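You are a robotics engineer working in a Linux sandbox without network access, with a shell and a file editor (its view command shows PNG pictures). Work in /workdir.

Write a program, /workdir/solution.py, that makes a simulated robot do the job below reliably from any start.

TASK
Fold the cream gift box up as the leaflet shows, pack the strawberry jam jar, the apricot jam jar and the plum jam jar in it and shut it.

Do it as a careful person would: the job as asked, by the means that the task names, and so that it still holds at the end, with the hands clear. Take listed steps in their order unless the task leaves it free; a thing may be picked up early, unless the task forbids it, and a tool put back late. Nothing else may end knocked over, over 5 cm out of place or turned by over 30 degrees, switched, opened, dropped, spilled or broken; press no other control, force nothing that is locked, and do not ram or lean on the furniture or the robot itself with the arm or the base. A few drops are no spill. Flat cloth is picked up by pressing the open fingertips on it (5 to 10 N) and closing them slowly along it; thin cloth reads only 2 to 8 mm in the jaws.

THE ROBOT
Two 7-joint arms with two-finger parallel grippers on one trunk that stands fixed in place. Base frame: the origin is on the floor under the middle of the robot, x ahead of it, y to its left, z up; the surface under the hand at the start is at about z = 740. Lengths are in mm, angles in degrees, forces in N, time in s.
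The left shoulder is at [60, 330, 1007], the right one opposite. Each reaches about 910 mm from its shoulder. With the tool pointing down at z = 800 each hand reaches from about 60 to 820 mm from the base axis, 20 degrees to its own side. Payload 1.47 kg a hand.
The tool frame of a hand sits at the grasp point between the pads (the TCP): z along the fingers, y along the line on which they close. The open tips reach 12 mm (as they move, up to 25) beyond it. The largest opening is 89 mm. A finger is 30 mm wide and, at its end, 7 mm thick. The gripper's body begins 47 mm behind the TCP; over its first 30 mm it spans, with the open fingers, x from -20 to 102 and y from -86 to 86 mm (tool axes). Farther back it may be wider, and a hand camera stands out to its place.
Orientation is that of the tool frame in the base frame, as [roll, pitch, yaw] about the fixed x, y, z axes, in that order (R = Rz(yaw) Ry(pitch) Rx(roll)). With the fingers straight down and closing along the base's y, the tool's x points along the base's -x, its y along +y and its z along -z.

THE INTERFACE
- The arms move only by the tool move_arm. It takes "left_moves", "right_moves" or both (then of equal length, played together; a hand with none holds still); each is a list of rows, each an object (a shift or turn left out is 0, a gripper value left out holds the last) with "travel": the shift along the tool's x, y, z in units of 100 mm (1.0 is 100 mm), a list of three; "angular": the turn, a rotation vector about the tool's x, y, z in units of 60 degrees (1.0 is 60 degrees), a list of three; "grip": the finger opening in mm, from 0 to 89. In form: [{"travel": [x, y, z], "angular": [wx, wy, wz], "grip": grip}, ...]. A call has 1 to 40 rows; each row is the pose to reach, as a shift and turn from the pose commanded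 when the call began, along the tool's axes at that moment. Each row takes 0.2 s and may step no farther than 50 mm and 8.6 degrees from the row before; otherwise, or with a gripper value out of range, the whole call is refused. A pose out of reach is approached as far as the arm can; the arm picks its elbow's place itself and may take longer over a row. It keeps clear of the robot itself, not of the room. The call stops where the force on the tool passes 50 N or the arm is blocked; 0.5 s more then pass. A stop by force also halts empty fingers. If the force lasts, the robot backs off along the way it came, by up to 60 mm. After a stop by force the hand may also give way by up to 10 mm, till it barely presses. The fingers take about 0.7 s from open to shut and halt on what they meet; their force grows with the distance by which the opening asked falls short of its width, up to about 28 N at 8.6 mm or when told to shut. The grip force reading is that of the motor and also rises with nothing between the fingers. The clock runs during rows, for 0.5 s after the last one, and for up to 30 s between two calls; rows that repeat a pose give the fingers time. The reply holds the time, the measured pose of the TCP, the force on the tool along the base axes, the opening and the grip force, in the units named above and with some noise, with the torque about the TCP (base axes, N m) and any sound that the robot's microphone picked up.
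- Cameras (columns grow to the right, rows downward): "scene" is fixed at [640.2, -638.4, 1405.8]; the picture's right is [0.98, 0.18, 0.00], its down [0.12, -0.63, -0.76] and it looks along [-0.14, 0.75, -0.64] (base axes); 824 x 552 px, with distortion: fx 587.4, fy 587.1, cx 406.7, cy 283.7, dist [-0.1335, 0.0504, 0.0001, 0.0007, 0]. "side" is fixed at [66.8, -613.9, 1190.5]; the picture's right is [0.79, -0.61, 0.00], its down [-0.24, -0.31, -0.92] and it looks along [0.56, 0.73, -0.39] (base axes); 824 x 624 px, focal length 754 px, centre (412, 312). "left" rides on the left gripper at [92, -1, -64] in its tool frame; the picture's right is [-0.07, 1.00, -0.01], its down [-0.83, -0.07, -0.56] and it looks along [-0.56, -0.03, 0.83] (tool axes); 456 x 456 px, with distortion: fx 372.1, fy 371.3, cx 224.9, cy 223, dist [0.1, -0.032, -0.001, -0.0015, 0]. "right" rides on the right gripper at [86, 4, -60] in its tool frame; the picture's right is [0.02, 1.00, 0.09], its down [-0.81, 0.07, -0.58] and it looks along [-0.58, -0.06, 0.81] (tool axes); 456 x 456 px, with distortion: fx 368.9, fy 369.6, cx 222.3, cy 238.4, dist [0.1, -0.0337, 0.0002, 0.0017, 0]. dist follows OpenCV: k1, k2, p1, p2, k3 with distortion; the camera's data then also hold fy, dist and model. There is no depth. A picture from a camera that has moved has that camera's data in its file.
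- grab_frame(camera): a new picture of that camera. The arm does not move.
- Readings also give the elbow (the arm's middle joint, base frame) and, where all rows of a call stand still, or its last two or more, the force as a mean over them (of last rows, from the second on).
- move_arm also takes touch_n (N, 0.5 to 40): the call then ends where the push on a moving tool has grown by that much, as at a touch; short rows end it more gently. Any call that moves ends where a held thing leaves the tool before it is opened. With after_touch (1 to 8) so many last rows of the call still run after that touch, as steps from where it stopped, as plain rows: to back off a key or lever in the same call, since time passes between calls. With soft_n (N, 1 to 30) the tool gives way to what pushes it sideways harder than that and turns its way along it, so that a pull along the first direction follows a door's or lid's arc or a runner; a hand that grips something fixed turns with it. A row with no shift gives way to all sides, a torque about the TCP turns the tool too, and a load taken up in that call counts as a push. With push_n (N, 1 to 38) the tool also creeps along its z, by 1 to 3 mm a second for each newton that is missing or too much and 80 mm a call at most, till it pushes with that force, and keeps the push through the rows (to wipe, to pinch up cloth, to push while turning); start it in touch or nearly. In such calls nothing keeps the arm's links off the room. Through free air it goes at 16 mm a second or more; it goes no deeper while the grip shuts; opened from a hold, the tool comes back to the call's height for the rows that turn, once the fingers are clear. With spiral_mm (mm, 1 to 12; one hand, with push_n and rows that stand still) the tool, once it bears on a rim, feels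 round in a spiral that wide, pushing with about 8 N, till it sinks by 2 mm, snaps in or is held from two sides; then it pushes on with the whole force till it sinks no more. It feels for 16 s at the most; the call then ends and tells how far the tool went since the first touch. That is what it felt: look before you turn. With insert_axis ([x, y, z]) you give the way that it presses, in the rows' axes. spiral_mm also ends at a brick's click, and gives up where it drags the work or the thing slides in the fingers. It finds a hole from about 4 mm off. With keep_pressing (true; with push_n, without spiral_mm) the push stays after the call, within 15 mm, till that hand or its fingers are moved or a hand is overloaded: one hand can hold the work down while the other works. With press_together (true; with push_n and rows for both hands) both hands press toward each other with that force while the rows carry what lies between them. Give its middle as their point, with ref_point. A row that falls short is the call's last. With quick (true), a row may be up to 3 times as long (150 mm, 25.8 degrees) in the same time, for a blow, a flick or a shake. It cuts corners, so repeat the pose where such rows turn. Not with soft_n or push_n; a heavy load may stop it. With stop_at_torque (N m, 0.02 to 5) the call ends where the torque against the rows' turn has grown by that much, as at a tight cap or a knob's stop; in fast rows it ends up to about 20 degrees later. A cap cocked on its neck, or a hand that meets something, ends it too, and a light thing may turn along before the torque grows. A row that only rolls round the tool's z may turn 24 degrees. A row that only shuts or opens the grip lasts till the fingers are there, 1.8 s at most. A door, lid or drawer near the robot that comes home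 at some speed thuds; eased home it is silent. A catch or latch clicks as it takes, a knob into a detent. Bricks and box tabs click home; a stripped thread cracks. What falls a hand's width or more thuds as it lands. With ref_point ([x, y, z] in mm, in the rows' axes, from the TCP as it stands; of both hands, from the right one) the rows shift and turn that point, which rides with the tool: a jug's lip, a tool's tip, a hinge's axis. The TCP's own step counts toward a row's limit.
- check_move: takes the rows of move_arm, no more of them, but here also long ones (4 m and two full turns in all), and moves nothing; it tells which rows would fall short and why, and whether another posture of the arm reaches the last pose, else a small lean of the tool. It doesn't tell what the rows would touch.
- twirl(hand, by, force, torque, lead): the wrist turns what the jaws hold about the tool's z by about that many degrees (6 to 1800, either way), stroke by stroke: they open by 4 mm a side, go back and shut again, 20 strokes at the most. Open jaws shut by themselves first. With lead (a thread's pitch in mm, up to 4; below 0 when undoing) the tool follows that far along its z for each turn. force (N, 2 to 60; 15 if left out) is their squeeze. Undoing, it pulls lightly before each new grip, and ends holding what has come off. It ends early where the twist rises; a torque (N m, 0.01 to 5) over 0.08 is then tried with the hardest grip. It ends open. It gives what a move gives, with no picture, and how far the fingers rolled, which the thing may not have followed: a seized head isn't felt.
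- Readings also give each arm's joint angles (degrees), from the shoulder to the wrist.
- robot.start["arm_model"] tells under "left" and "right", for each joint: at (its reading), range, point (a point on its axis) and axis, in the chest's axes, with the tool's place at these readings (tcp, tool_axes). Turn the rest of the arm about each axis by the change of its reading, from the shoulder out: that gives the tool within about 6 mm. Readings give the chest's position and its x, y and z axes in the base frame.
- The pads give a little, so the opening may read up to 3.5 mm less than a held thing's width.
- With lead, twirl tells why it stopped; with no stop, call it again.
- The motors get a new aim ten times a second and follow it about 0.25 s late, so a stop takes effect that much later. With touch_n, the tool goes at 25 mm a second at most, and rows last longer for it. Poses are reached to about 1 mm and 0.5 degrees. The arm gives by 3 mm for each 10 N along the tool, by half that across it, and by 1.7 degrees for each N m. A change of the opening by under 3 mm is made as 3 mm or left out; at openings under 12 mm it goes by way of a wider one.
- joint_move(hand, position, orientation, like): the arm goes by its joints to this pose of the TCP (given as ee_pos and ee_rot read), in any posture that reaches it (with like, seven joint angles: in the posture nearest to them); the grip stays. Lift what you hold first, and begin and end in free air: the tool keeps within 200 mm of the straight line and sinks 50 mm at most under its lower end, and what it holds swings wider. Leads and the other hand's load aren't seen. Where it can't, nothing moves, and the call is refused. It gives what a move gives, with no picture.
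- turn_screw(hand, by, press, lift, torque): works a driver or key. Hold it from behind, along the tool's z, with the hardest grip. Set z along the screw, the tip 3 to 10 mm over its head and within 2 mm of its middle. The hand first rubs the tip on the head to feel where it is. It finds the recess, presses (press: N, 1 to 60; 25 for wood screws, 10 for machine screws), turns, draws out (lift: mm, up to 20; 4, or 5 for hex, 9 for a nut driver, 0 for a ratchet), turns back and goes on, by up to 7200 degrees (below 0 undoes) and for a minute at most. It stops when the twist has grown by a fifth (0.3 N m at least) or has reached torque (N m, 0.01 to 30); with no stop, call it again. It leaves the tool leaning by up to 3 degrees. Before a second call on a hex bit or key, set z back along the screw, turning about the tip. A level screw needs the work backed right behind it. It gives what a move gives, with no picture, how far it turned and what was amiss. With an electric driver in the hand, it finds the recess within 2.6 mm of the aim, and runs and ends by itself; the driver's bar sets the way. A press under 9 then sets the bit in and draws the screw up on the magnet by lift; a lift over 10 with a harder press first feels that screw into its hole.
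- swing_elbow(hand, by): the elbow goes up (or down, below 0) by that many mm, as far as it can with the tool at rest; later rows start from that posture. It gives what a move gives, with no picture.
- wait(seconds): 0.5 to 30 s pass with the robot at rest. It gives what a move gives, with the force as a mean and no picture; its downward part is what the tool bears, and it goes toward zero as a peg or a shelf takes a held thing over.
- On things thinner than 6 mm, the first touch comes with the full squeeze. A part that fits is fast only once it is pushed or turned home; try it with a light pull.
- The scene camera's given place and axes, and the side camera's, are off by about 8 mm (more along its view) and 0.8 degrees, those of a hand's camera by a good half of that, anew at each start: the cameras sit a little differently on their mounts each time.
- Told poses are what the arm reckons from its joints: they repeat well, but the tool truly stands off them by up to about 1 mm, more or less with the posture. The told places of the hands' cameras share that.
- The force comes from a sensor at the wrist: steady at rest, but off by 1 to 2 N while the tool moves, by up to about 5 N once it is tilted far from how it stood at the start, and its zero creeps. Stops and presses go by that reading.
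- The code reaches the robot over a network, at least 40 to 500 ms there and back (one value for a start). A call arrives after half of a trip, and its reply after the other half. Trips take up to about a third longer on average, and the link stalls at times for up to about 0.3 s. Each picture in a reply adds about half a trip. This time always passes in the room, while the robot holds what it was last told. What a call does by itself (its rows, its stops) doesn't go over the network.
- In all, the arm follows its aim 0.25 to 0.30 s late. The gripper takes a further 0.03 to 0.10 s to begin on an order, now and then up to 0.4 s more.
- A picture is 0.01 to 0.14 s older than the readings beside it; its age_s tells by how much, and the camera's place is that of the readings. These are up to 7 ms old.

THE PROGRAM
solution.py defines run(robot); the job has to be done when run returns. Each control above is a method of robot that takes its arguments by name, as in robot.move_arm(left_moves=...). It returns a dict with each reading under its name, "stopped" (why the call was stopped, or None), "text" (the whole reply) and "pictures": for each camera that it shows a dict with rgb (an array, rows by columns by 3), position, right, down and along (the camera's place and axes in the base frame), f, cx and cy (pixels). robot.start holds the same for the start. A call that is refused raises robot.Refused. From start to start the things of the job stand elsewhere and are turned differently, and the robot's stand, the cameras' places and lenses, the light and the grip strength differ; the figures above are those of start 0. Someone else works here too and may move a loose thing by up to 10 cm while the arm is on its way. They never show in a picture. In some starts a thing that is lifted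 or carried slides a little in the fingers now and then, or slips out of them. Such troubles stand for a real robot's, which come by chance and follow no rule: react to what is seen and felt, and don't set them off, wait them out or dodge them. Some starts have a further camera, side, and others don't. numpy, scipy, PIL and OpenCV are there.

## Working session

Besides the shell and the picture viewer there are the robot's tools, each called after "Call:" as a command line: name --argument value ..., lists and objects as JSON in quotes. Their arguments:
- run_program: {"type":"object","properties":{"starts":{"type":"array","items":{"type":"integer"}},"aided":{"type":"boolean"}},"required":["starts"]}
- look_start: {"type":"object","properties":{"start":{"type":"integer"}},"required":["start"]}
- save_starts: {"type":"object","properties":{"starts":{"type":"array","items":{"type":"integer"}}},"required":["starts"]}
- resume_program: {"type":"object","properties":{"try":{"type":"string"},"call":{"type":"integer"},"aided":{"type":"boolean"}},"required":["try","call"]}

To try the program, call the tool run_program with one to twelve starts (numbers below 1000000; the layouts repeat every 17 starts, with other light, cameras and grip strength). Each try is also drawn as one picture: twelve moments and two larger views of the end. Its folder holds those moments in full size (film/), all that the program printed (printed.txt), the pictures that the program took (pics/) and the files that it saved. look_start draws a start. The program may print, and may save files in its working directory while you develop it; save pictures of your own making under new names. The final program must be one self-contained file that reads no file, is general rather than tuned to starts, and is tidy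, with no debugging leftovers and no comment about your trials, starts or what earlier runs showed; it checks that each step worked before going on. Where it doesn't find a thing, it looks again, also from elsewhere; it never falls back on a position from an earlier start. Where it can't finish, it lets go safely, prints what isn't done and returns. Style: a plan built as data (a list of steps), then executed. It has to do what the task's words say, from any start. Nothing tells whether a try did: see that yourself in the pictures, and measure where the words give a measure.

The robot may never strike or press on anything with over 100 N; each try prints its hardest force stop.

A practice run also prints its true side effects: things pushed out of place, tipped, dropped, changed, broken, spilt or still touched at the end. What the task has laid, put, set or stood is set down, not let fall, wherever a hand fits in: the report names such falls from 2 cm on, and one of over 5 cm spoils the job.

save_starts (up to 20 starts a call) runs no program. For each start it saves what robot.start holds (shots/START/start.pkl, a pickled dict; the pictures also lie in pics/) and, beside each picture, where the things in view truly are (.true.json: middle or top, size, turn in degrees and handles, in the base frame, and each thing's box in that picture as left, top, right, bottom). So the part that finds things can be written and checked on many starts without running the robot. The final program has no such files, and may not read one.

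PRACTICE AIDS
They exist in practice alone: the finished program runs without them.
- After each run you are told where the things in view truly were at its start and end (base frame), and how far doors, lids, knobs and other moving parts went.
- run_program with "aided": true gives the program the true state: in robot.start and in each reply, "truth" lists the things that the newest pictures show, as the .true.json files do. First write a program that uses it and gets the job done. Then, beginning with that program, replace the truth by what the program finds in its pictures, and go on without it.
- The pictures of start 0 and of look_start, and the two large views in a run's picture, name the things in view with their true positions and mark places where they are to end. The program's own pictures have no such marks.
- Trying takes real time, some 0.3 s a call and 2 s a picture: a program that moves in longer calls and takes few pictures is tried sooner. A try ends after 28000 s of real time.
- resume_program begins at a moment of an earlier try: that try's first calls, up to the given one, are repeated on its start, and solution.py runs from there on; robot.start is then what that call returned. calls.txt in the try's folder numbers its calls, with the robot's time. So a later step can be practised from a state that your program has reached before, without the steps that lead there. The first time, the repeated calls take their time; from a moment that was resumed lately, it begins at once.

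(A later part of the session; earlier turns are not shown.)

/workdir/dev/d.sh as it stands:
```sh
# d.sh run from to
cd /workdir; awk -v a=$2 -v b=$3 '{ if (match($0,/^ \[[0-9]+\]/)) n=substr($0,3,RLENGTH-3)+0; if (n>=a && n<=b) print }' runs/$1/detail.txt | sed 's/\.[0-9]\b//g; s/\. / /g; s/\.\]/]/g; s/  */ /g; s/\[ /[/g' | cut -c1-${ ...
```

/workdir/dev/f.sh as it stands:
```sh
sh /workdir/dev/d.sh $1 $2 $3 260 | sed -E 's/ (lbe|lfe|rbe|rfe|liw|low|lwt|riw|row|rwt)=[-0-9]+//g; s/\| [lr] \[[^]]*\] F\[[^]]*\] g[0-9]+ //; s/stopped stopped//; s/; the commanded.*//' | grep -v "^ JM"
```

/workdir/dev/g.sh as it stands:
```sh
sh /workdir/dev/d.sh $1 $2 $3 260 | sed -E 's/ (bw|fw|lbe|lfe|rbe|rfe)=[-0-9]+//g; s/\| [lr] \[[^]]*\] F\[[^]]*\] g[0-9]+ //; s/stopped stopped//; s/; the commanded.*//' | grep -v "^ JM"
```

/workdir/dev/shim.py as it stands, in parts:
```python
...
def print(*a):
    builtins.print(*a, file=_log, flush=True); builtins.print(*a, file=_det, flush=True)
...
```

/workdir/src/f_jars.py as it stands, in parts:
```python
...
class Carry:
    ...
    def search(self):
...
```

```bash
cd /workdir && sed -n '/^def on_flap/,$p' src_062/g_fold.py; grep -n "def bend_flap" -A28 src_062/g_fold.py | head -40
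```

```text
def on_flap(lid, flap, along):
    """A point (Y, Z) of the tuck flap's outer face, or with a flap angle of 0 and along below 0, of the lid's."""
    hinge = vec(57.5, 59.3) + LID_LENGTH * heading(90 + lid)[:2]
    return hinge + along * heading(90 + lid + flap)[:2] + 1.5 * heading(lid + flap)[:2]


def bend_flap(hands):
    """Press on the tuck flap's top edge and carry it forward and down."""
    axes, lid = down(-110), hands.box["lid"] + 1.36 * (hands.box["back wall"] - 90)
    y, z = on_flap(lid, 0, FLAP_LENGTH)
    hands.fly((150, -40, 245), axes)
    hands.go([((0, y, 240), axes)])
    offset = hands.touch(vec(0, y, z - 1), axes) - z

    def bent(more, flap):
        return (0, *on_flap(lid + more, flap, FLAP_LENGTH) + (0, offset)), axes

    hands.go([bent(3, 15), bent(6, 30), bent(8, 45)], step=5)
    hands.go([bent(10, 60), bent(12, 75), bent(13, 88)], step=7)
    hands.go([bent(10, 70), bent(7, 50)])
    hands.shift((0, 0, 30))
    hands.fly((110, 0, 240), FROM_SIDE, 50)


def behind_wall(x, y, z):
    return (x, y, z), lean(down(102), 12, 62), 0, (-PAD, 0, 0)


def back_the_box(hands):
    """Set the fingertips behind the back wall, so that it can't give way."""
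    hands.fly(*behind_wall(150, 85, 80))
    hands.go([behind_wall(110, 80, 45), behind_wall(45, 72, 38)])
    hands.go([behind_wall(45, 55.5, 38)], step=3)


def leave_back(hands):
    hands.go([behind_wall(45, 72, 38), behind_wall(150, 85, 80)], step=20)
    hands.fly((200, 0, 170), FROM_SIDE, 60)


def shut_lid(hands):
    """With one finger on the flap and one on the lid, steer the flap in behind the front wall, then press."""
    x = -35

    def steering(lid, flap, along=32, squeeze=0):
        front = on_flap(lid, flap, along)
        span = on_flap(lid, 0, -34) - squeeze * heading(lid)[:2] - front
        tilt, opening = (azimuth_of(span), np.linalg.norm(span)) if azimuth_of(span) > -18 else (-18, 52)
        return Tip((x, *front), lean(FROM_MIDDLE, -90, tilt), opening, (0, -opening / 2, 0))

    def pressing(lid, tilt):
        return (x, *on_flap(lid, 0, -34)), lean(FROM_MIDDLE, -90, tilt), 48, (0, 24, 0)

    first = steering(0, 46, 29)
    hands.fly(*first._replace(point=(x, first.point[1], 230)))
    hands.go([steering(0, 48, 29), steering(8, 60, 30), steering(18, 72, 31), steering(32, 84)], step=10)
    for lid, flap in ((42, 94), (52, 106), (58, 115), (64, 118), (70, 115), (74, 106)):
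        hands.go([steering(lid, flap, squeeze=1)], step=5, rest=1)
    for lid, tilt in ((76, 20), (80, 6), (86, -5), (91, -8)):
        hands.go([pressing(lid, tilt)], step=4, rest=1)
    hands.shift((0, 0, 40), step=10, rest=3)
    hands.shift((0, 0, 90))
    hands.fly((110, -70, 150), down(-100), 60)
308:def bend_flap(hands):
309-    """Press on the tuck flap's top edge and carry it forward and down."""
310-    axes, lid = down(-110), hands.box["lid"] + 1.36 * (hands.box["back wall"] - 90)
311-    y, z = on_flap(lid, 0, FLAP_LENGTH)
312-    hands.fly((150, -40, 245), axes)
313-    hands.go([((0, y, 240), axes)])
314-    offset = hands.touch(vec(0, y, z - 1), axes) - z
315-
316-    def bent(more, flap):
317-        return (0, *on_flap(lid + more, flap, FLAP_LENGTH) + (0, offset)), axes
318-
319-    hands.go([bent(3, 15), bent(6, 30), bent(8, 45)], step=5)
320-    hands.go([bent(10, 60), bent(12, 75), bent(13, 88)], step=7)
321-    hands.go([bent(10, 70), bent(7, 50)])
322-    hands.shift((0, 0, 30))
323-    hands.fly((110, 0, 240), FROM_SIDE, 50)
324-
325-
326-def behind_wall(x, y, z):
327-    return (x, y, z), lean(down(102), 12, 62), 0, (-PAD, 0, 0)
328-
329-
330-def back_the_box(hands):
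331-    """Set the fingertips behind the back wall, so that it can't give way."""
332-    hands.fly(*behind_wall(150, 85, 80))
333-    hands.go([behind_wall(110, 80, 45), behind_wall(45, 72, 38)])
334-    hands.go([behind_wall(45, 55.5, 38)], step=3)
335-
336-
```

```bash
cd /workdir && for r in 063_start1 063_start3 063_start6 063_start8 063_start13 063_start5 063_start7 069_start0 069_start5; do echo == $r; a=$(grep "bend the tuck flap" runs/$r/log.txt | head -1 | sed -E 's/.*\[([0-9]+)\].*/\1/'); sh dev/f.sh $r $((a+3)) $((a+8)) | cut -c1-110; done; cat dev/kin.py | head -60
```

```text
== 063_start1
 [712] 1066 |*r [-0 62 223] F[-0 0 0] g0 bw=90 llw=90 rlw=90 @455,18,735/-91/0
 [713] 1068 |*r [-0 62 220] F[0 0 1 ] g0 bw=90 llw=90 rlw=90 @455,18,735/-91/0
 !! 713  in row 5 (right hand): the force on the tool changed by as much as was asked
 [714] 1071 |*r [-0 4 211] F[5 -3 16] g0 bw=91 llw=90 l=15 rlw=90 tf=11 @455,18,735/-91/0
 [715] 1074 |*r [-0 -16 162] F[0 -0 4] g0 bw=90 fw=89 llw=90 l=11 rlw=90 tf=87 @455,18,735/-91/0
 [716] 1075 |*r [0 4 199] F[0 0 1] g0 bw=91 llw=90 l=4 rlw=90 tf=51 @455,18,735/-91/0
 [717] 1076 |*r [0 4 228] F[-0 0 0] g0 bw=91 llw=90 rlw=90 tf=43 @455,18,735/-91/0
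== 063_start3
 [561] 950 |*r [0 63 223] F[-0 0 0] g0 bw=90 llw=92 rlw=92 @451,-8,746/-88/0
 [562] 951 |*r [0 63 220] F[0 0 0] g0 bw=90 llw=92 rlw=92 @451,-8,746/-88/0
 !! 562  in row 5 (right hand): the force on the tool changed by as much as was asked
 [563] 955 |*r [-0 6 211] F[4 -3 16] g0 bw=91 llw=92 l=14 rlw=92 tf=11 @451,-8,746/-88/0
 [564] 958 |*r [-0 -15 162] F[0 -0 4] g0 bw=90 fw=89 llw=92 l=10 rlw=92 tf=88 @451,-8,746/-88/0
 [565] 959 |*r [-0 5 199 ] F[0 0 1 ] g0 bw=90 llw=92 l=4 rlw=92 tf=52 @451,-8,746/-88/0
 [566] 960 |*r [-0 5 229 ] F[-0 0 0] g0 bw=90 llw=92 rlw=92 tf=44 @451,-8,746/-88/0
== 063_start6
 [511] 871 |*r [-0 62 223] F[-0 -0 0] g0 bw=90 llw=92 rlw=91 @456,14,735/-90/0
 [512] 873 |*r [0 62 221 ] F[-0 -0 0] g0 bw=90 llw=92 rlw=90 @456,14,735/-90/0
 !! 512  in row 4 (right hand): the force on the tool changed by as much as was asked
 [513] 877 |*r [-0 7 213] F[4 -4 17] g0 bw=91 llw=92 l=13 rlw=90 tf=11 @456,14,735/-90/0
 [514] 879 |*r [-0 -14 162] F[-1 -1 4] g0 bw=90 fw=89 llw=92 l=9 rlw=90 tf=90 @456,14,735/-90/0
 [515] 881 |*r [0 5 199] F[0 -0 1] g0 bw=90 llw=92 l=3 rlw=90 tf=52 @456,14,735/-90/0
 [516] 882 |*r [-0 6 229] F[-0 -0 0] g0 bw=90 llw=92 rlw=90 tf=44 @456,14,735/-90/0
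== 063_start8
 [731] 1115 |*r [0 63 223] F[0 0 0] g0 bw=90 llw=85 rlw=91 @451,21,740/-92/0
 [732] 1117 |*r [0 64 220] F[0 -0 1] g0 bw=90 llw=85 rlw=91 @451,21,740/-92/0
 !! 732  in row 5 (right hand): the force on the tool changed by as much as was asked
 [733] 1120 |*r [-0 6 212] F[4 -3 16] g0 bw=91 llw=85 l=14 rlw=91 tf=10 @451,21,740/-92/0
 [734] 1123 |*r [0 -15 162] F[0 -1 4] g0 bw=90 fw=89 llw=85 l=10 rlw=91 tf=87 @451,21,740/-92/0
 [735] 1124 |*r [0 5 199] F[0 -0 1] g0 bw=90 llw=85 l=4 rlw=91 tf=50 @451,21,740/-92/0
 [736] 1125 |*r [-0 5 228] F[0 -0 0] g0 bw=90 llw=85 rlw=91 tf=43 @451,21,740/-92/0
== 063_start13
 [577] 785 |*r [-0 63 223] F[-0 -0 -0] g0 bw=90 llw=87 rlw=90 @416,18,748/-90/0
 [578] 787 |*r [0 63 221] F[-0 -0 0] g0 bw=90 llw=87 rlw=90 @416,18,748/-90/0
 !! 578  in row 5 (right hand): the force on the tool changed by as much as was asked
 [579] 790 |*r [0 5 211] F[6 -3 15] g0 bw=91 llw=87 l=15 rlw=90 tf=10 @416,18,748/-90/0
 [580] 792 |*r [0 -15 163] F[1 -0 4] g0 bw=90 fw=89 llw=87 l=11 rlw=90 tf=87 @416,18,748/-90/0
 [581] 794 |*r [-0 5 199] F[0 -0 0] g0 bw=90 llw=87 l=4 rlw=90 tf=50 @416,18,748/-90/0
 [582] 795 |*r [-0 5 229] F[-0 0 -0] g0 bw=90 llw=87 l=2 rlw=90 tf=42 @416,18,748/-90/0
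== 063_start5
 [582] 917 |*r [-0 64 223] F[-0 0 -0] g0 bw=90 llw=91 rlw=92 @424,100,743/-92/0
 [583] 919 |*r [-0 64 220] F[-0 -0 0] g0 bw=90 llw=90 rlw=92 @424,100,743/-92/0
 !! 583  in row 5 (right hand): the force on the tool changed by as much as was asked
 [584] 923 |*r [0 7 211] F[4 -3 13] g0 bw=91 llw=90 l=15 rlw=92 tf=9 @424,100,743/-92/0
 [585] 925 |*r [-1 -15 163] F[-2 -0 4] g0 bw=91 fw=89 llw=90 l=15 rlw=92 tf=77 @432,101,743/-93/0
 [586] 926 |*r [1 6 199] F[-0 0 0] g0 fw=89 llw=90 l=8 rlw=92 tf=44 @432,101,743/-93/0
 [587] 928 |*r [0 6 229] F[-0 -0 -0] g0 fw=89 llw=90 l=4 rlw=92 tf=37 @432,101,743/-93/0
== 063_start7
 [571] 909 |*r [1 63 223] F[0 0 0] g0 bw=90 llw=90 rlw=90 @441,53,742/-92/0
 [572] 911 |*r [0 64 220] F[0 0 0] g0 bw=90 llw=90 rlw=90 @441,53,742/-92/0
 !! 572  in row 6 (right hand): the force on the tool changed by as much as was asked
 [573] 914 |*r [0 6 212] F[6 -3 16] g0 bw=91 llw=90 l=14 rlw=90 tf=11 @441,53,742/-92/0
 [574] 917 |*r [-2 -16 163] F[-1 -1 4] g0 bw=91 fw=89 llw=90 l=15 rlw=90 tf=79 @450,55,742/-93/0
 [575] 919 |*r [-0 5 199 ] F[0 0 1] g0 fw=89 llw=90 l=7 rlw=90 tf=47 @450,55,742/-93/0
 [576] 920 |*r [-0 5 229] F[-0 0 0] g0 fw=89 llw=90 l=3 rlw=90 tf=38 @450,55,742/-93/0
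== 069_start0
 [564] 933 |*r [0 59 223] F[-0 0 0] g0 bw=90 llw=90 rlw=90 @462,-22,740/-88/0
 [565] 935 |*r [0 58 220] F[-0 0 1] g0 bw=90 llw=90 rlw=90 @462,-22,740/-88/0
 !! 565  in row 5 (right hand): the force on the tool changed by as much as was asked
 [566] 942 |*r [-0 -12 146] F[-0 -0 3] g0 bw=90 fw=89 llw=90 l=8 rlw=90 tf=103 @462,-21,740/-88/0
 [567] 944 |*r [-0 -15 201] F[-0 -0 0] g0 fw=89 llw=90 rlw=90 tf=52 @462,-21,740/-88/0
 [568] 945 |*r [-0 -16 231] F[-1 0 0] g0 fw=89 llw=90 rlw=90 tf=52 @462,-21,740/-88/0
 [569] 949 |*r [110 0 239] F[-0 -0 1 ] g50 llw=90 rlw=90 tf=52 @462,-21,740/-88/0
== 069_start5
 [660] 1025 |*r [-1 57 223] F[-0 0 -0] g0 bw=90 llw=90 rlw=91 @416,100,743/-94/0
 [661] 1027 |*r [-1 57 220] F[-0 -0 0] g0 bw=90 llw=89 rlw=91 @416,100,743/-94/0
 !! 661  in row 5 (right hand): the force on the tool changed by as much as was asked
 [662] 1034 |*r [-0 -12 147] F[-1 -0 2] g0 bw=91 fw=89 llw=89 l=9 rlw=91 tf=101 @419,101,743/-94/0
 [663] 1036 |*r [0 -16 201] F[-0 0 -0] g0 fw=89 llw=89 rlw=91 tf=51 @419,101,743/-94/0
 [664] 1036 |*r [0 -16 232] F[-0 0 -0] g0 fw=89 llw=89 rlw=91 tf=51 @419,101,743/-94/0
 [665] 1038 | r [0 -16 232] F[-0 0 -0] g0 fw=89 llw=89 rlw=91 tf=51 @419,101,743/-94/0
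"""kinematic dry run of PLAN for given work places"""
from off import *
import off
np.set_printoptions(precision=0)
def track(K,j,p,R):
    j=j.copy(); free=[0,1,3,4,5,6]
    for _ in range(12):
        tcp,tool,pts,sp=K.forward(j)
        e=np.r_[p-tcp,300*Rotation.from_matrix(R@tool.T).as_rotvec()]
        if np.linalg.norm(e)<.5: break
        J=np.vstack([np.cross(sp,tcp-pts).T,300*sp.T])[:,free]
        s=np.degrees(np.linalg.solve(J.T@J+30*np.eye(6),J.T@e)); j[free]+=s*min(1,15/np.abs(s).max())
    return j,np.linalg.norm(e),pts
def balls(pts,p,R,g):
    B=[(*q,48) for q in np.linspace(pts[3],pts[4],5)]+[(*q,50) for q in np.linspace(pts[4],pts[6],3)]
    B+=[(*(p+R@vec(*a[:3])),a[3]) for a in ((0,0,-85,45),(90,0,-80,25),(0,g/2+25,-45,20),(0,-g/2-25,-45,20),(0,0,-247,45))]
    return np.array(B)
class Sim:
    def __init__(s,st):
        s.start=st; s.K={h:Kinematics(st,h) for h in HANDS}; s.P={}; s.j={}; s.B={}; s.log=[]
        for h in HANDS:
            p,R=vec(500,-SIGN[h]*200,1060),down(SIGN[h]*-90); s.P[h]=(p,R,89); s.j[h]=s.K[h].inverse(p,R); s.B[h]=balls(s.K[h].forward(s.j[h])[2],p,R,89)
        s.start={**st,**s.rep()}
    def rep(s):
        r={'stopped':None}
        for h in HANDS:
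            p,R,g=s.P[h]; r.update({h+'_ee_pos':p,h+'_ee_rot':Rotation.from_matrix(R).as_euler('xyz',degrees=True),h+'_grip_width':max(g,9),h+'_joint angles':s.j[h],h+'_force':np.zeros(3)})
        return r
    def wait(s,**k): return s.rep()
    def move_arm(s,**k):
        hs=[h for h in HANDS if h+'_moves' in k]; P0=dict(s.P)
        for i in range(len(k[hs[0]+'_moves'])):
            for h in hs:
                r=k[h+'_moves'][i]; p0,R0,_=P0[h]; p=p0+R0@vec(*r['travel'])*100; R=R0@Rotation.from_rotvec(vec(*r['angular'])*60,degrees=True).as_matrix()
                s.P[h]=(p,R,r['grip']); s.j[h],e,pts=track(s.K[h],s.j[h],p,R); s.B[h]=balls(pts,p,R,r['grip']); w=p-247*R[:,2]-s.K[h].shoulder
                a,b=s.B[LEFT],s.B[RIGHT]; gap=(np.linalg.norm(a[:,None,:3]-b[:,:3],axis=2)-a[:,None,3]-b[:,3]).min()
                s.log.append((h,*s.j[h],e,np.linalg.norm(pts[4]-s.K[h].shoulder)+e,np.linalg.norm((pts[4]-s.K[h].shoulder)[:2]),gap))
        return s.rep()
def touch(self,point,axes,opening=0,spot=(0,0,0),**k): self.go([(point,axes,opening,spot)]); return point[2]
Job.travel=lambda s,goals,load=None:s.rig.travel(goals,load is not None); Rig.tend_posture=lambda *a:None
Hands.touch=touch; Job.look=lambda *a,**k:[]; Job.find_jar_again=lambda s,j,v:j; Carry.holds=lambda s:True
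Job.locate=lambda s,v,e=None,*a,**k:setattr(s,'box',s.box.changed(e or {}))
def dry(work,first=3,only=None,table=None,jars=None,box=None):
    sim=Sim(startof(0)); job=Job(sim); job.box=job.work_place=Box(dict(zip(('x','y','z','yaw'),work))); out={}
    if table: job.table,job.jars,job.box=table,list(jars),box
    for i,st in enumerate(PLAN):
        if i<first or st.action is pack_jar and not table or only and i not in only: continue
        sim.log=[]
        try: st.action(Hands(job,*st.hands),*st.arguments)
        except Setback as e: "click" in str(e) or print(i,e)
        job.locate([],st.folds)
        for h in HANDS:
            L=np.array([l[1:] for l in sim.log if l[0]==h])
            if len(L): out[i,h]=dict(j5=np.abs(L[:,4]).max(),j6=-L[:,5].min(),j7=np.abs(L[:,6]).max(),far=L[:,8].max(),near=-L[:,9].min(),gap=-L[:,10].min(),L=L)
            sim.j[h]=sim.K[h].inverse(*sim.P[h][:2]); job.rig.reply=sim.rep()
    return out
LIM=dict(j5=150,j6=-12,j7=170,far=640,near=-150,gap=-15)
def report(res,everything=False):
    for key in sorted({k for r in res.values() for k in r}):
        t=''
```

```bash
cd /workdir && cat > dev/agr.py <<'EOF'
import re,glob,sys,collections
D=collections.defaultdict(list)
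for r in sys.argv[1:]:
  for d in sorted(glob.glob(f'/workdir/runs/{r}_*')):
    st=None
    for l in open(d+'/log.txt'):
        m=re.match(r'(\d+) \[\d+\] t=\d+ (.*)',l)
        if m: st=m.group(2)
        m=re.match(r' loc (\d+) ([\d.]+)',l)
        if m: D[st].append((float(m.group(2)),int(m.group(1)),d.split('/')[-1].replace('_start','/')))
for k,v in D.items():
    v.sort(); print(f"{k[:30]:30s} med {v[len(v)//2][0]:.2f} low", ' '.join(f"{a:.2f}({n},{d})" for a,n,d in v[:5] if a<0.6))
EOF
python3 dev/agr.py 062 063 069; cat dev/t24.py; sed -n 60,80p dev/kin.py
```

```text
slide the blank to the work pl med 0.96 low 0.55(1365,062/7) 0.56(1378,062/7) 0.57(1378,062/7) 0.57(1378,062/7) 0.57(1381,062/7)
measure the blank closely      med 1.00 low 
hold the base down             med 0.97 low 
bend the right back ear up     med 0.98 low 
raise the back wall            med 0.96 low 
bend the right front ear up    med 0.96 low 
raise the front wall           med 0.95 low 
hold the left side down        med 0.94 low 
fold the back wall upright     med 0.86 low 
fold the front wall upright    med 0.85 low 
let go of the left side        med 0.88 low 
fold the left front ear in     med 0.83 low 
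fold the left back ear in      med 0.85 low 
bend the left side up          med 0.90 low 
raise the left side            med 0.89 low 
roll the left inner wall in    med 0.85 low 
let go of the base             med 0.83 low 
fold the right front ear in    med 0.78 low 
fold the right back ear in     med 0.77 low 
bend the right side up         med 0.82 low 
raise the right side           med 0.74 low 
roll the right inner wall in   med 0.67 low 0.42(249,069/9) 0.45(302,062/2) 0.57(366,063/3) 0.58(255,063/1) 0.58(262,063/7)
let go of the left wall        med 0.75 low 0.55(189,069/9) 0.56(375,062/2) 0.57(251,063/6)
pack the first jar             med 0.74 low 0.54(180,069/9) 0.56(179,069/9) 0.56(246,063/6) 0.57(271,063/6) 0.59(367,062/2)
pack the second jar            med 0.74 low 0.53(244,063/6) 0.56(390,062/2) 0.58(365,062/2) 0.59(271,063/6)
pack the third jar             med 0.72 low 0.53(392,062/2) 0.55(366,062/2) 0.56(246,063/6) 0.56(272,063/6)
bend the lid's wings           med 0.68 low 0.53(472,069/0) 0.55(548,069/9) 0.59(498,063/7)
fold the lid's wings           med 0.79 low 
bend the tuck flap             med 0.78 low 0.29(650,069/12) 0.29(765,069/9)
back the box                   med 0.78 low 0.27(526,069/12) 0.45(641,069/9)
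shut the lid                   med 0.80 low 0.31(150,069/12) 0.49(233,063/1) 0.51(232,063/8) 0.58(242,062/4) 0.59(248,063/7)
take the hands away            med 0.70 low 0.30(214,069/12) 0.33(278,069/12)
set aside the jars that are in med 0.96 low 
turn the box into reach        med 0.77 low 
from off import *
np.set_printoptions(precision=1)
for r in sys.argv[1:]:
  for l in locs(r):
    if not l['truth'] or 'slide' in l['step']: continue
    V=l['V'](); g=Box(l['got']); a=agreement(g,V)
    e0=pose4(g)-pose4(Box(l['truth']))
    if a[1]>0.65 and np.abs(e0[:2]).max()<2.5: continue
    job=Job.__new__(Job); job.box=Box(l['prior']); t0=time.time(); job.locate(V,l['expected'],l['unsure']); e=pose4(job.box)-pose4(Box(l['truth']))
    if max(np.abs(e0[:2]).max(),np.abs(e[:2]).max())>2.5: print(l['run'][4:],l['step'][:22],a[0],round(a[1],2),e0[[0,1,3]],'->',round(agreement(job.box,V)[1],2),e[[0,1,3]])
        t=''
        for q,lim in LIM.items():
            bad=sorted([(r[key][q],n) for n,r in res.items() if key in r and r[key][q]>lim],reverse=True)
            if bad: t+=f' {q}:'+','.join(f'{v*np.sign(lim):.0f}@{n}' for v,n in bad[:5])+(f'+{len(bad)-5}' if len(bad)>5 else '')
        if t: print(key[0],key[1][0],PLAN[key[0]].action.__name__,t)
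if __name__=='__main__':
    W=pickle.load(open('/workdir/dev/work.pkl','rb')); only=[int(a) for a in sys.argv[1:]]
    report({i:dry(w,only=only) for i,w in W.items() if i in (0,1,2,5,7,10,12,13,14,15,16)})
```

```bash
cd /workdir && sh dev/g.sh 069_start14 364 400 | cut -c1-150; echo; sh dev/g.sh 069_start16 $(grep "roll the right" runs/069_start16/log.txt | sed -E 's/.*\[([0-9]+)\].*/\1/') 9999 | head -14 | cut -c1-150
```

```text
 [364] 582 |*r [181 -2 124] F[-0 0 -0] g22 liw=88 low=90 lwt=93 riw=2 rwt=12 @514,-1,737/-92/0
 [365] 587 |*r [205 -70 130] F[0 0 -0] g60 liw=88 low=90 lwt=93 riw=2 rwt=12 @514,-1,737/-92/0
 [366] 588 | r [205 -70 130] F[0 0 -0] g60 liw=88 low=90 lwt=93 riw=2 rwt=12 @514,-1,737/-92/0
 loc 413 0.87 err[-0 -0 1 0] row=40
25 [370] t=588 roll the right inner wall in
 [371] 592 |*r [227 -9 120] F[-0 0 -0] g16 liw=88 low=90 lwt=93 riw=2 rwt=12 @514,-1,737/-92/0
 [372] 595 |*r [108 -4 106] F[1 0 -0] g55 liw=88 low=90 lwt=93 riw=6 row=90 rwt=20 @514,-1,737/-92/0
 [373] 598 |*r [81 -4 70] F[0 -0 1] g55 liw=88 low=90 lwt=93 riw=14 row=90 rwt=66 @514,-2,737/-92/0
 [374] 602 |*r [80 -4 16] F[-2 -0 -0] g34 liw=88 low=90 lwt=93 riw=52 row=90 rwt=99 @515,-2,737/-91/0
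 [375] 608 |*r [87 -4 19] F[-3 0 -0] g18 liw=88 low=90 lwt=93 riw=88 row=89 rwt=80 @514,-4,739/-92/1
 SETBACK the inner wall did not come down
Could not roll the right inner wall in: the inner wall did not come down.
 [376] 609 |*r [87 -4 19] F[-1 0 -0] g28 liw=88 low=90 lwt=92 riw=82 row=88 rwt=80 @514,-2,737/-92/0
 [377] 611 |*r [87 -5 100] F[0 0 -0] g28 liw=88 low=90 lwt=92 riw=46 rwt=56 @514,-1,737/-92/0
 [378] 616 |*r [200 -39 190 ] F[0 0 -0] g88 liw=88 low=90 lwt=92 riw=46 @514,-2,737/-92/0
 [379] 617 | r [200 -39 190] F[0 0 -0] g88 liw=88 low=90 lwt=92 riw=46 @514,-2,737/-92/0
 loc 539 0.69 err[0 -0 1 0] row=59 riw=65(46)
25 [383] t=617 roll the right inner wall in
 [384] 625 |*r [110 -2 93] F[-0 0 -0] g86 liw=88 low=90 lwt=92 riw=46 row=51 rwt=56 @514,-2,737/-92/0
 [385] 628 |*r [80 -6 60 ] F[1 -0 -0] g64 liw=88 low=90 lwt=92 riw=67 row=73 rwt=35 @514,-1,737/-92/0
 [386] 630 |*r [78 -2 58] F[1 0 1] g58 liw=88 low=90 lwt=92 riw=59 row=73 rwt=47 @513,-1,737/-92/0
 !! 386  in row 5 (right hand): the force on the tool changed by as much as was asked
 SETBACK the inner wall jammed
Could not roll the right inner wall in: the inner wall jammed.
 [387] 632 |*r [78 -2 60] F[0 0 -0] g68 liw=88 low=90 lwt=92 riw=46 row=67 rwt=48 @513,-1,737/-91/0
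 [388] 634 |*r [77 -2 140] F[0 0 -0] g68 liw=88 low=90 lwt=92 riw=46 @513,-1,737/-91/0
 [389] 639 |*r [199 -39 188] F[0 0 -0] g88 liw=88 low=90 lwt=92 riw=46 @513,-1,737/-91/0
 [390] 640 | r [200 -39 188] F[-0 0 -0] g88 liw=88 low=90 lwt=92 riw=46 @513,-1,737/-91/0
 loc 543 0.65 err[1 -0 1 0] row=65 riw=65(46)
25 [394] t=640 roll the right inner wall in
 [395] 648 |*r [110 -2 92] F[-0 0 -0] g85 liw=88 low=90 lwt=92 riw=46 row=50 rwt=48 @513,-1,737/-91/0
 [396] 651 |*r [80 -5 59] F[1 -0 0] g63 liw=88 low=90 lwt=92 riw=65 row=74 rwt=28 @513,0,737/-92/0
 [397] 653 |*r [77 -2 55] F[2 0 0] g57 liw=88 low=90 lwt=92 riw=80 row=77 rwt=19 @514,1,737/-91/0
 !! 397  in row 6 (right hand): the force on the tool changed by as much as was asked
 SETBACK the inner wall jammed
Could not roll the right inner wall in: the inner wall jammed.
 [398] 655 |*r [76 -3 57] F[0 0 0] g68 liw=88 low=90 lwt=92 riw=46 row=72 rwt=40 @514,0,737/-91/0
 [399] 657 |*r [76 -3 137] F[0 0 -0] g67 liw=88 low=90 lwt=92 riw=46 @514,0,737/-91/0
 [400] 662 |*r [201 -41 187] F[0 0 -0] g88 liw=88 low=90 lwt=92 riw=45 @513,0,737/-91/0

 [401] 561 |*r [226 -9 120 ] F[-0 0 -0] g15 liw=90 low=90 lwt=91 riw=3 rwt=13 @451,30,730/-88/0
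 [402] 564 |*r [108 -4 106] F[0 0 -0] g56 liw=90 low=90 lwt=91 riw=6 row=90 rwt=20 @451,30,730/-88/0
 [403] 566 |*r [81 -3 70 ] F[-0 -0 2 ] g56 liw=90 low=90 lwt=91 riw=14 row=90 rwt=66 @451,30,730/-88/0
 [404] 570 |*r [80 -3 17] F[-1 0 1] g36 liw=90 low=90 lwt=91 riw=52 row=90 rwt=99 @451,30,730/-88/0
 [405] 576 |*r [89 -4 19] F[-2 0 -1] g9 liw=90 low=90 lwt=91 riw=109 row=90 rwt=71 @451,30,730/-88/0
 [406] 578 |*r [89 -2 17] F[-3 -2 8] g9 liw=90 low=90 lwt=91 riw=108 row=90 rwt=72 @452,29,730/-88/0
 [407] 580 |*r [89 -2 17] F[-4 -2 12] g9 liw=90 low=90 lwt=91 riw=108 row=90 rwt=72 @452,29,730/-88/0
 [408] 581 |*r [89 -2 17 ] F[-5 -2 17] g9 liw=90 low=90 lwt=91 riw=108 row=90 rwt=73 @452,29,730/-88/0
 [409] 583 |*r [89 -2 17] F[-4 -5 22] g9 liw=90 low=90 lwt=91 riw=107 row=90 rwt=74 @452,29,730/-88/0
 [410] 584 |*r [89 -1 16] F[-6 -2 24] g9 liw=90 low=90 lwt=90 riw=105 row=90 rwt=75 @452,29,730/-88/0
 [411] 586 |*r [89 -1 16] F[-5 -5 30] g9 liw=90 low=90 lwt=90 riw=103 row=90 rwt=77 @452,29,730/-88/0
 [412] 588 |*r [90 -1 15] F[-6 -4 34] g9 liw=90 low=90 lwt=90 riw=100 row=90 rwt=81 @452,29,730/-88/0
 !! 412 heard click, click
 [413] 591 |*r [88 -2 15] F[-1 -1 5] g9 liw=90 low=90 lwt=90 riw=99 row=90 rwt=81 @452,30,730/-88/0
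```

```bash
cd /workdir && grep -E "^ \[(366|372|373|374|375|376|377)\]" runs/069_start14/detail.txt | cut -c1-260; grep -E "^ \[(404|405)\]" runs/069_start16/detail.txt | cut -c1-260; grep -B3 "did not come down" runs/0[56]*/detail.txt | grep -E "\[[0-9]+\]" | cut -c1-280 | tail -12; ls runs/069_start14/pics | sed -n '/^3[678]/p' | tr '\n' ' '
```

```text
 [366] 588 | l [90.7 -7.7 30.1] F[-0.1 0.3 -0.5] g9.6 | r [205.2 -70.1 130.2] F[ 0.2 0.6 -0.4] g60.4 bw=88 fw=89 lbe=90 lfe=90 liw=88 low=90 lwt=93 riw=2 rwt=12 @514,-1,737/-92.2/0
 [372] 595 | l [90.8 -7.5 30.1] F[ 0.7 0.4 -0.2] g9.6 |*r [108.7 -4. 106.8] F[ 1. 0.5 -0.4] g55.2 lbe=90 lfe=90 liw=88 low=90 lwt=93 rfe=90 riw=6 row=90 rwt=20 @514,-1,737/-92.2/0
 [373] 598 | l [90.3 -7.4 30.2] F[-1.1 0.7 -0.1] g9.6 |*r [81.7 -4.4 70.2] F[ 0.1 -0.1 1.6] g55.6 lbe=90 lfe=90 liw=88 low=90 lwt=93 rbe=90 rfe=90 riw=14 row=90 rwt=66 @514,-2,737/-92.2/0
 [374] 602 | l [90. -7.3 30.1] F[-2.8 0.8 -0.4] g9.6 |*r [80.3 -4.1 16.4] F[-2.1 -0.1 -0.7] g34.4 lbe=90 lfe=90 liw=88 low=90 lwt=93 rbe=90 rfe=90 riw=52 row=90 rwt=99 @515,-2,737/-91.8/0
 [375] 608 | l [88.7 -7.6 30.1] F[-4.4 0.5 0. ] g9.6 |*r [87.7 -4.6 19.9] F[-3.9 0.5 -0.5] g18.4 lbe=90 lfe=90 liw=88 low=90 lwt=93 rbe=89 rfe=89 riw=88 row=89 rwt=80 @514,-4,739/-92.2/1
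 [376] 609 | l [90. -7.6 30. ] F[-1.9 0.6 0.1] g9.6 |*r [87.5 -4.7 19.9] F[-1.4 0.3 -0.5] g28.8 lbe=90 lfe=90 liw=88 low=90 lwt=92 rbe=89 rfe=89 riw=82 row=88 rwt=80 @514,-2,737/-92.2/0
 [377] 611 | l [90.3 -7.5 30. ] F[-0.5 0.5 -0.2] g9.6 |*r [ 87.9 -5.3 100.4] F[ 0.1 0.6 -0.3] g28.3 lbe=90 lfe=90 liw=88 low=90 lwt=92 rbe=85 rfe=86 riw=46 rwt=56 @514,-1,737/-92.1/0
 [404] 570 | l [91.1 -9.4 28.7] F[-0.9 0.1 0. ] g9.7 |*r [80.1 -3.8 17.1] F[-1.7 0.2 1.4] g36.1 fw=89 lfe=90 liw=90 low=90 lwt=91 rbe=90 rfe=90 riw=52 row=90 rwt=99 @451,30,730/-88.9/0
 [405] 576 | l [91.2 -9.3 28.8] F[-1.4 0.1 0.4] g9.7 |*r [89. -4. 19.1] F[-2.1 0.1 -1.2] g9.2 lfe=90 liw=90 low=90 lwt=91 rbe=90 rfe=90 riw=109 row=90 rwt=71 @451,30,730/-88.9/0
runs/063_start14/detail.txt- [390] 593 | l [89.8 -8. 30. ] F[-0.5 0.3 -0.1] g9.6 |*r [81.8 -3.9 70.6] F[-0.4 0.6 1.4] g55.6 lbe=90 lfe=90 liw=92 low=90 lwt=89 rbe=90 rfe=90 riw=14 row=90 rwt=66 @520,3,737/-98.0/0
runs/063_start14/detail.txt- [391] 597 | l [89.6 -7.9 30. ] F[-2.2 0.7 0.1] g9.6 |*r [79.3 -3.8 17.1] F[-1.1 0.5 1.2] g34.4 lbe=90 lfe=90 liw=92 low=90 lwt=89 rbe=90 rfe=90 riw=51 row=90 rwt=99 @521,2,737/-98.0/0
runs/063_start14/detail.txt- [392] 603 | l [88.8 -8.2 30.1] F[-4. 0.6 -0.2] g9.6 |*r [87.9 -3.7 19.6] F[-3.1 0.3 -0.3] g16.8 lbe=90 lfe=90 liw=92 low=90 lwt=89 rbe=89 rfe=89 riw=94 row=89 rwt=76 @520,1,738/-97.7/1
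runs/069_start14/detail.txt- [373] 598 | l [90.3 -7.4 30.2] F[-1.1 0.7 -0.1] g9.6 |*r [81.7 -4.4 70.2] F[ 0.1 -0.1 1.6] g55.6 lbe=90 lfe=90 liw=88 low=90 lwt=93 rbe=90 rfe=90 riw=14 row=90 rwt=66 @514,-2,737/-92.2/0
runs/069_start14/detail.txt- [374] 602 | l [90. -7.3 30.1] F[-2.8 0.8 -0.4] g9.6 |*r [80.3 -4.1 16.4] F[-2.1 -0.1 -0.7] g34.4 lbe=90 lfe=90 liw=88 low=90 lwt=93 rbe=90 rfe=90 riw=52 row=90 rwt=99 @515,-2,737/-91.8/0
runs/069_start14/detail.txt- [375] 608 | l [88.7 -7.6 30.1] F[-4.4 0.5 0. ] g9.6 |*r [87.7 -4.6 19.9] F[-3.9 0.5 -0.5] g18.4 lbe=90 lfe=90 liw=88 low=90 lwt=93 rbe=89 rfe=89 riw=88 row=89 rwt=80 @514,-4,739/-92.2/1
360_scene.json 360_scene.png 361_right.json 361_right.png 362_left.json 362_left.png 363_side.json 363_side.png 369_scene.json 369_scene.png 370_right.json 370_right.png 371_left.json 371_left.png 372_side.json 372_side.png 378_scene.json 378_scene.png 379_right.json 379_right.png 380_left.json 380_left.png 381_side.json 381_side.png 
```

```bash
cd /workdir && cat > dev/rollstat.py <<'EOF'
import re,glob,sys
for r in sys.argv[1:]:
  for d in sorted(glob.glob(f'/workdir/runs/{r}_*')):
    L=open(d+'/detail.txt').read().split('\n')
    for i,l in enumerate(L):
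        m=re.match(r'\d+ \[\d+\] t=\d+ roll the (\w)',l)
        if m:
            s=m.group(1); rows=[x for x in L[i+1:i+40] if x.startswith(' [')]
            out=[]
            for x in rows:
                k=re.search(r'\|\*'+s+r' \[([^\]]*)\] F\[([^\]]*)\] g([\d.]+)',x)
                if k and float(k.group(1).split()[2])<22:
                    a=dict(re.findall(r' (\w+)=(-?\d+)',x)); p=[round(float(v)) for v in k.group(1).split()]; f=[round(float(v)) for v in k.group(2).split()]
                    out.append(f"{p} F{f} g{float(k.group(3)):.0f} t{a.get(s+'wt')} i{a.get(s+'iw')} e{a.get(s+'fe')},{a.get(s+'be')} w{a.get('fw')},{a.get('bw')} /{x.split('/')[-1]}".replace(', ',','))
                    if len(out)==2: break
            print(d.split('/')[-1].replace('_start','/'),s,' | '.join(out))
EOF
python3 dev/rollstat.py 063 069 | sed 's/None/-/g' | cut -c1-140
```

```text
063/1 l [80,-4,18] F[0,-1,2] g35 t83 i68 e90,90 w84,84 /0 | [90,-4,19] F[3,0,-3] g9 t70 i110 e90,90 w84,84 /0
063/1 r [80,-4,17] F[-1,0,2] g36 t99 i50 e90,90 w89,- /0 | [90,-4,19] F[0,0,0] g10 t71 i109 e90,90 w89,- /0
063/13 l [80,-4,18] F[-1,0,1] g36 t77 i74 e90,90 w83,83 /0 | [90,-4,20] F[0,1,0] g9 t70 i110 e90,90 w83,83 /0
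063/13 r [80,-4,17] F[-1,0,1] g35 t99 i53 e90,90 w-,- /0 | [90,-4,19] F[-3,0,-1] g9 t71 i109 e90,90 w-,- /0
063/14 l [80,-4,17] F[-1,0,2] g35 t83 i68 e90,90 w84,84 /0 | [91,-4,19] F[2,1,-4] g9 t70 i110 e90,90 w84,84 /0
063/14 r [79,-4,17] F[-1,0,1] g34 t99 i51 e90,90 w-,- /0 | [88,-4,20] F[-3,0,0] g17 t76 i94 e89,89 w-,- /1
063/14 r [80,-4,17] F[-1,0,-1] g34 t80 i73 e89,- w89,- /0 | [89,-4,19] F[-2,1,-1] g10 t72 i109 e90,- w-,- /0
063/14 r [81,-4,17] F[0,1,0] g36 t91 i88 e-,- w89,- /0 | [89,-4,19] F[-1,1,0] g10 t91 i89 e-,- w89,- /0
063/3 l [80,-4,18] F[-1,1,0] g34 t88 i64 e90,- w84,84 /0 | [90,-4,19] F[2,0,-3] g9 t70 i110 e90,- w84,84 /0
063/3 r [80,-4,18] F[-2,0,2] g36 t99 i50 e90,90 w89,- /0 | [90,-4,18] F[-1,0,0] g9 t72 i109 e90,90 w-,- /0
063/5 l [80,-4,18] F[-1,0,2] g35 t82 i70 e90,90 w84,84 /0 | [90,-4,19] F[1,-1,0] g9 t70 i110 e90,90 w84,84 /0
063/5 r [80,-4,17] F[-2,0,0] g34 t99 i51 e90,90 w-,- /0 | [89,-4,19] F[-1,0,-1] g9 t70 i110 e90,90 w-,- /0
063/6 l [80,-5,18] F[-1,0,1] g35 t85 i66 e90,90 w84,84 /0 | [91,-4,20] F[2,1,-1] g9 t70 i110 e90,90 w84,84 /0
063/6 r [80,-4,17] F[-1,0,1] g35 t99 i51 e90,90 w89,- /0 | [90,-4,19] F[0,0,-1] g9 t70 i110 e90,90 w-,- /0
063/7 l [80,-3,17] F[-1,1,1] g34 t86 i66 e90,90 w84,84 /0 | [90,-4,19] F[2,-1,0] g9 t70 i110 e90,90 w84,84 /0
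063/7 r [80,-4,18] F[-1,0,1] g34 t99 i52 e90,90 w89,- /0 | [90,-4,19] F[-3,0,-1] g9 t71 i109 e90,90 w89,- /0
063/8 l [81,-4,17] F[-1,0,1] g37 t85 i66 e90,90 w84,84 /0 | [90,-4,20] F[3,-1,1] g9 t70 i110 e90,90 w84,84 /0
063/8 r [80,-4,17] F[-1,0,2] g36 t99 i52 e90,90 w-,- /0 | [90,-4,19] F[-2,0,0] g9 t71 i109 e90,90 w-,- /0
069/0 l [80,-4,17] F[-2,0,0] g34 t84 i67 e90,90 w84,84 /0 | [90,-4,18] F[2,0,-4] g9 t70 i110 e90,90 w84,84 /0
069/0 r [80,-4,17] F[-2,0,1] g34 t99 i51 e90,90 w-,- /0 | [90,-4,19] F[0,0,-1] g9 t71 i109 e90,90 w-,- /1
069/10 l [80,-4,20] F[-1,-1,1] g36 t82 i69 e90,90 w84,84 /0 | [90,-3,22] F[-6,-3,22] g10 t72 i108 e90,90 w84,84 /0
069/10 r [80,-4,18] F[-2,-1,0] g35 t99 i52 e90,90 w89,- /0 | [90,-4,20] F[-2,0,-1] g10 t71 i109 e90,90 w-,- /0
069/11 l [80,-4,18] F[-1,-1,1] g36 t85 i66 e90,90 w84,84 /0 | [90,-4,19] F[2,-2,0] g9 t70 i110 e90,90 w84,84 /0
069/11 r [81,-4,17] F[-3,0,0] g34 t99 i53 e90,90 w89,- /0 | [90,-4,19] F[-2,0,-1] g9 t72 i108 e90,90 w-,- /0
069/12 l [81,-4,17] F[-1,0,2] g36 t87 i65 e90,90 w84,84 /0 | [90,-4,19] F[0,1,0] g9 t70 i110 e90,90 w84,84 /0
069/12 r [80,-5,18] F[-1,-1,2] g36 t99 i52 e90,90 w88,- /0 | [89,-5,19] F[-1,-1,-1] g9 t70 i110 e90,90 w88,- /1
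069/14 l [81,-4,17] F[-2,1,1] g35 t83 i69 e90,90 w84,84 /0 | [90,-4,18] F[1,0,0] g9 t70 i110 e90,90 w84,84 /0
069/14 r [80,-4,16] F[-2,0,-1] g34 t99 i52 e90,90 w-,- /0 | [88,-5,20] F[-4,0,0] g18 t80 i88 e89,89 w-,- /1
069/14 r 
069/14 r 
069/14 r 
069/16 l [80,-4,18] F[-1,1,2] g36 t78 i73 e90,90 w83,83 /0 | [90,-4,20] F[0,1,-1] g9 t69 i111 e90,90 w83,83 /0
069/16 r [80,-4,17] F[-2,0,1] g36 t99 i52 e90,90 w89,- /0 | [89,-4,19] F[-2,0,-1] g9 t71 i109 e90,90 w-,- /0
069/5 l [80,-4,17] F[0,0,2] g35 t85 i66 e90,90 w84,84 /0 | [91,-4,19] F[2,1,-2] g9 t70 i110 e90,90 w84,84 /0
069/5 r [80,-4,17] F[-2,0,2] g35 t99 i53 e90,90 w-,- /0 | [89,-4,19] F[-3,0,-1] g9 t70 i110 e90,90 w-,- /0
069/9 l [80,-4,18] F[0,1,2] g36 t84 i66 e90,- w84,84 /0 | [90,-4,19] F[2,1,0] g10 t70 i110 e90,- w84,84 /0
069/9 r [80,-5,18] F[-1,0,1] g36 t99 i49 e90,90 w89,89 /0 | [90,-4,19] F[0,2,-2] g10 t71 i109 e90,90 w89,89 /0
```

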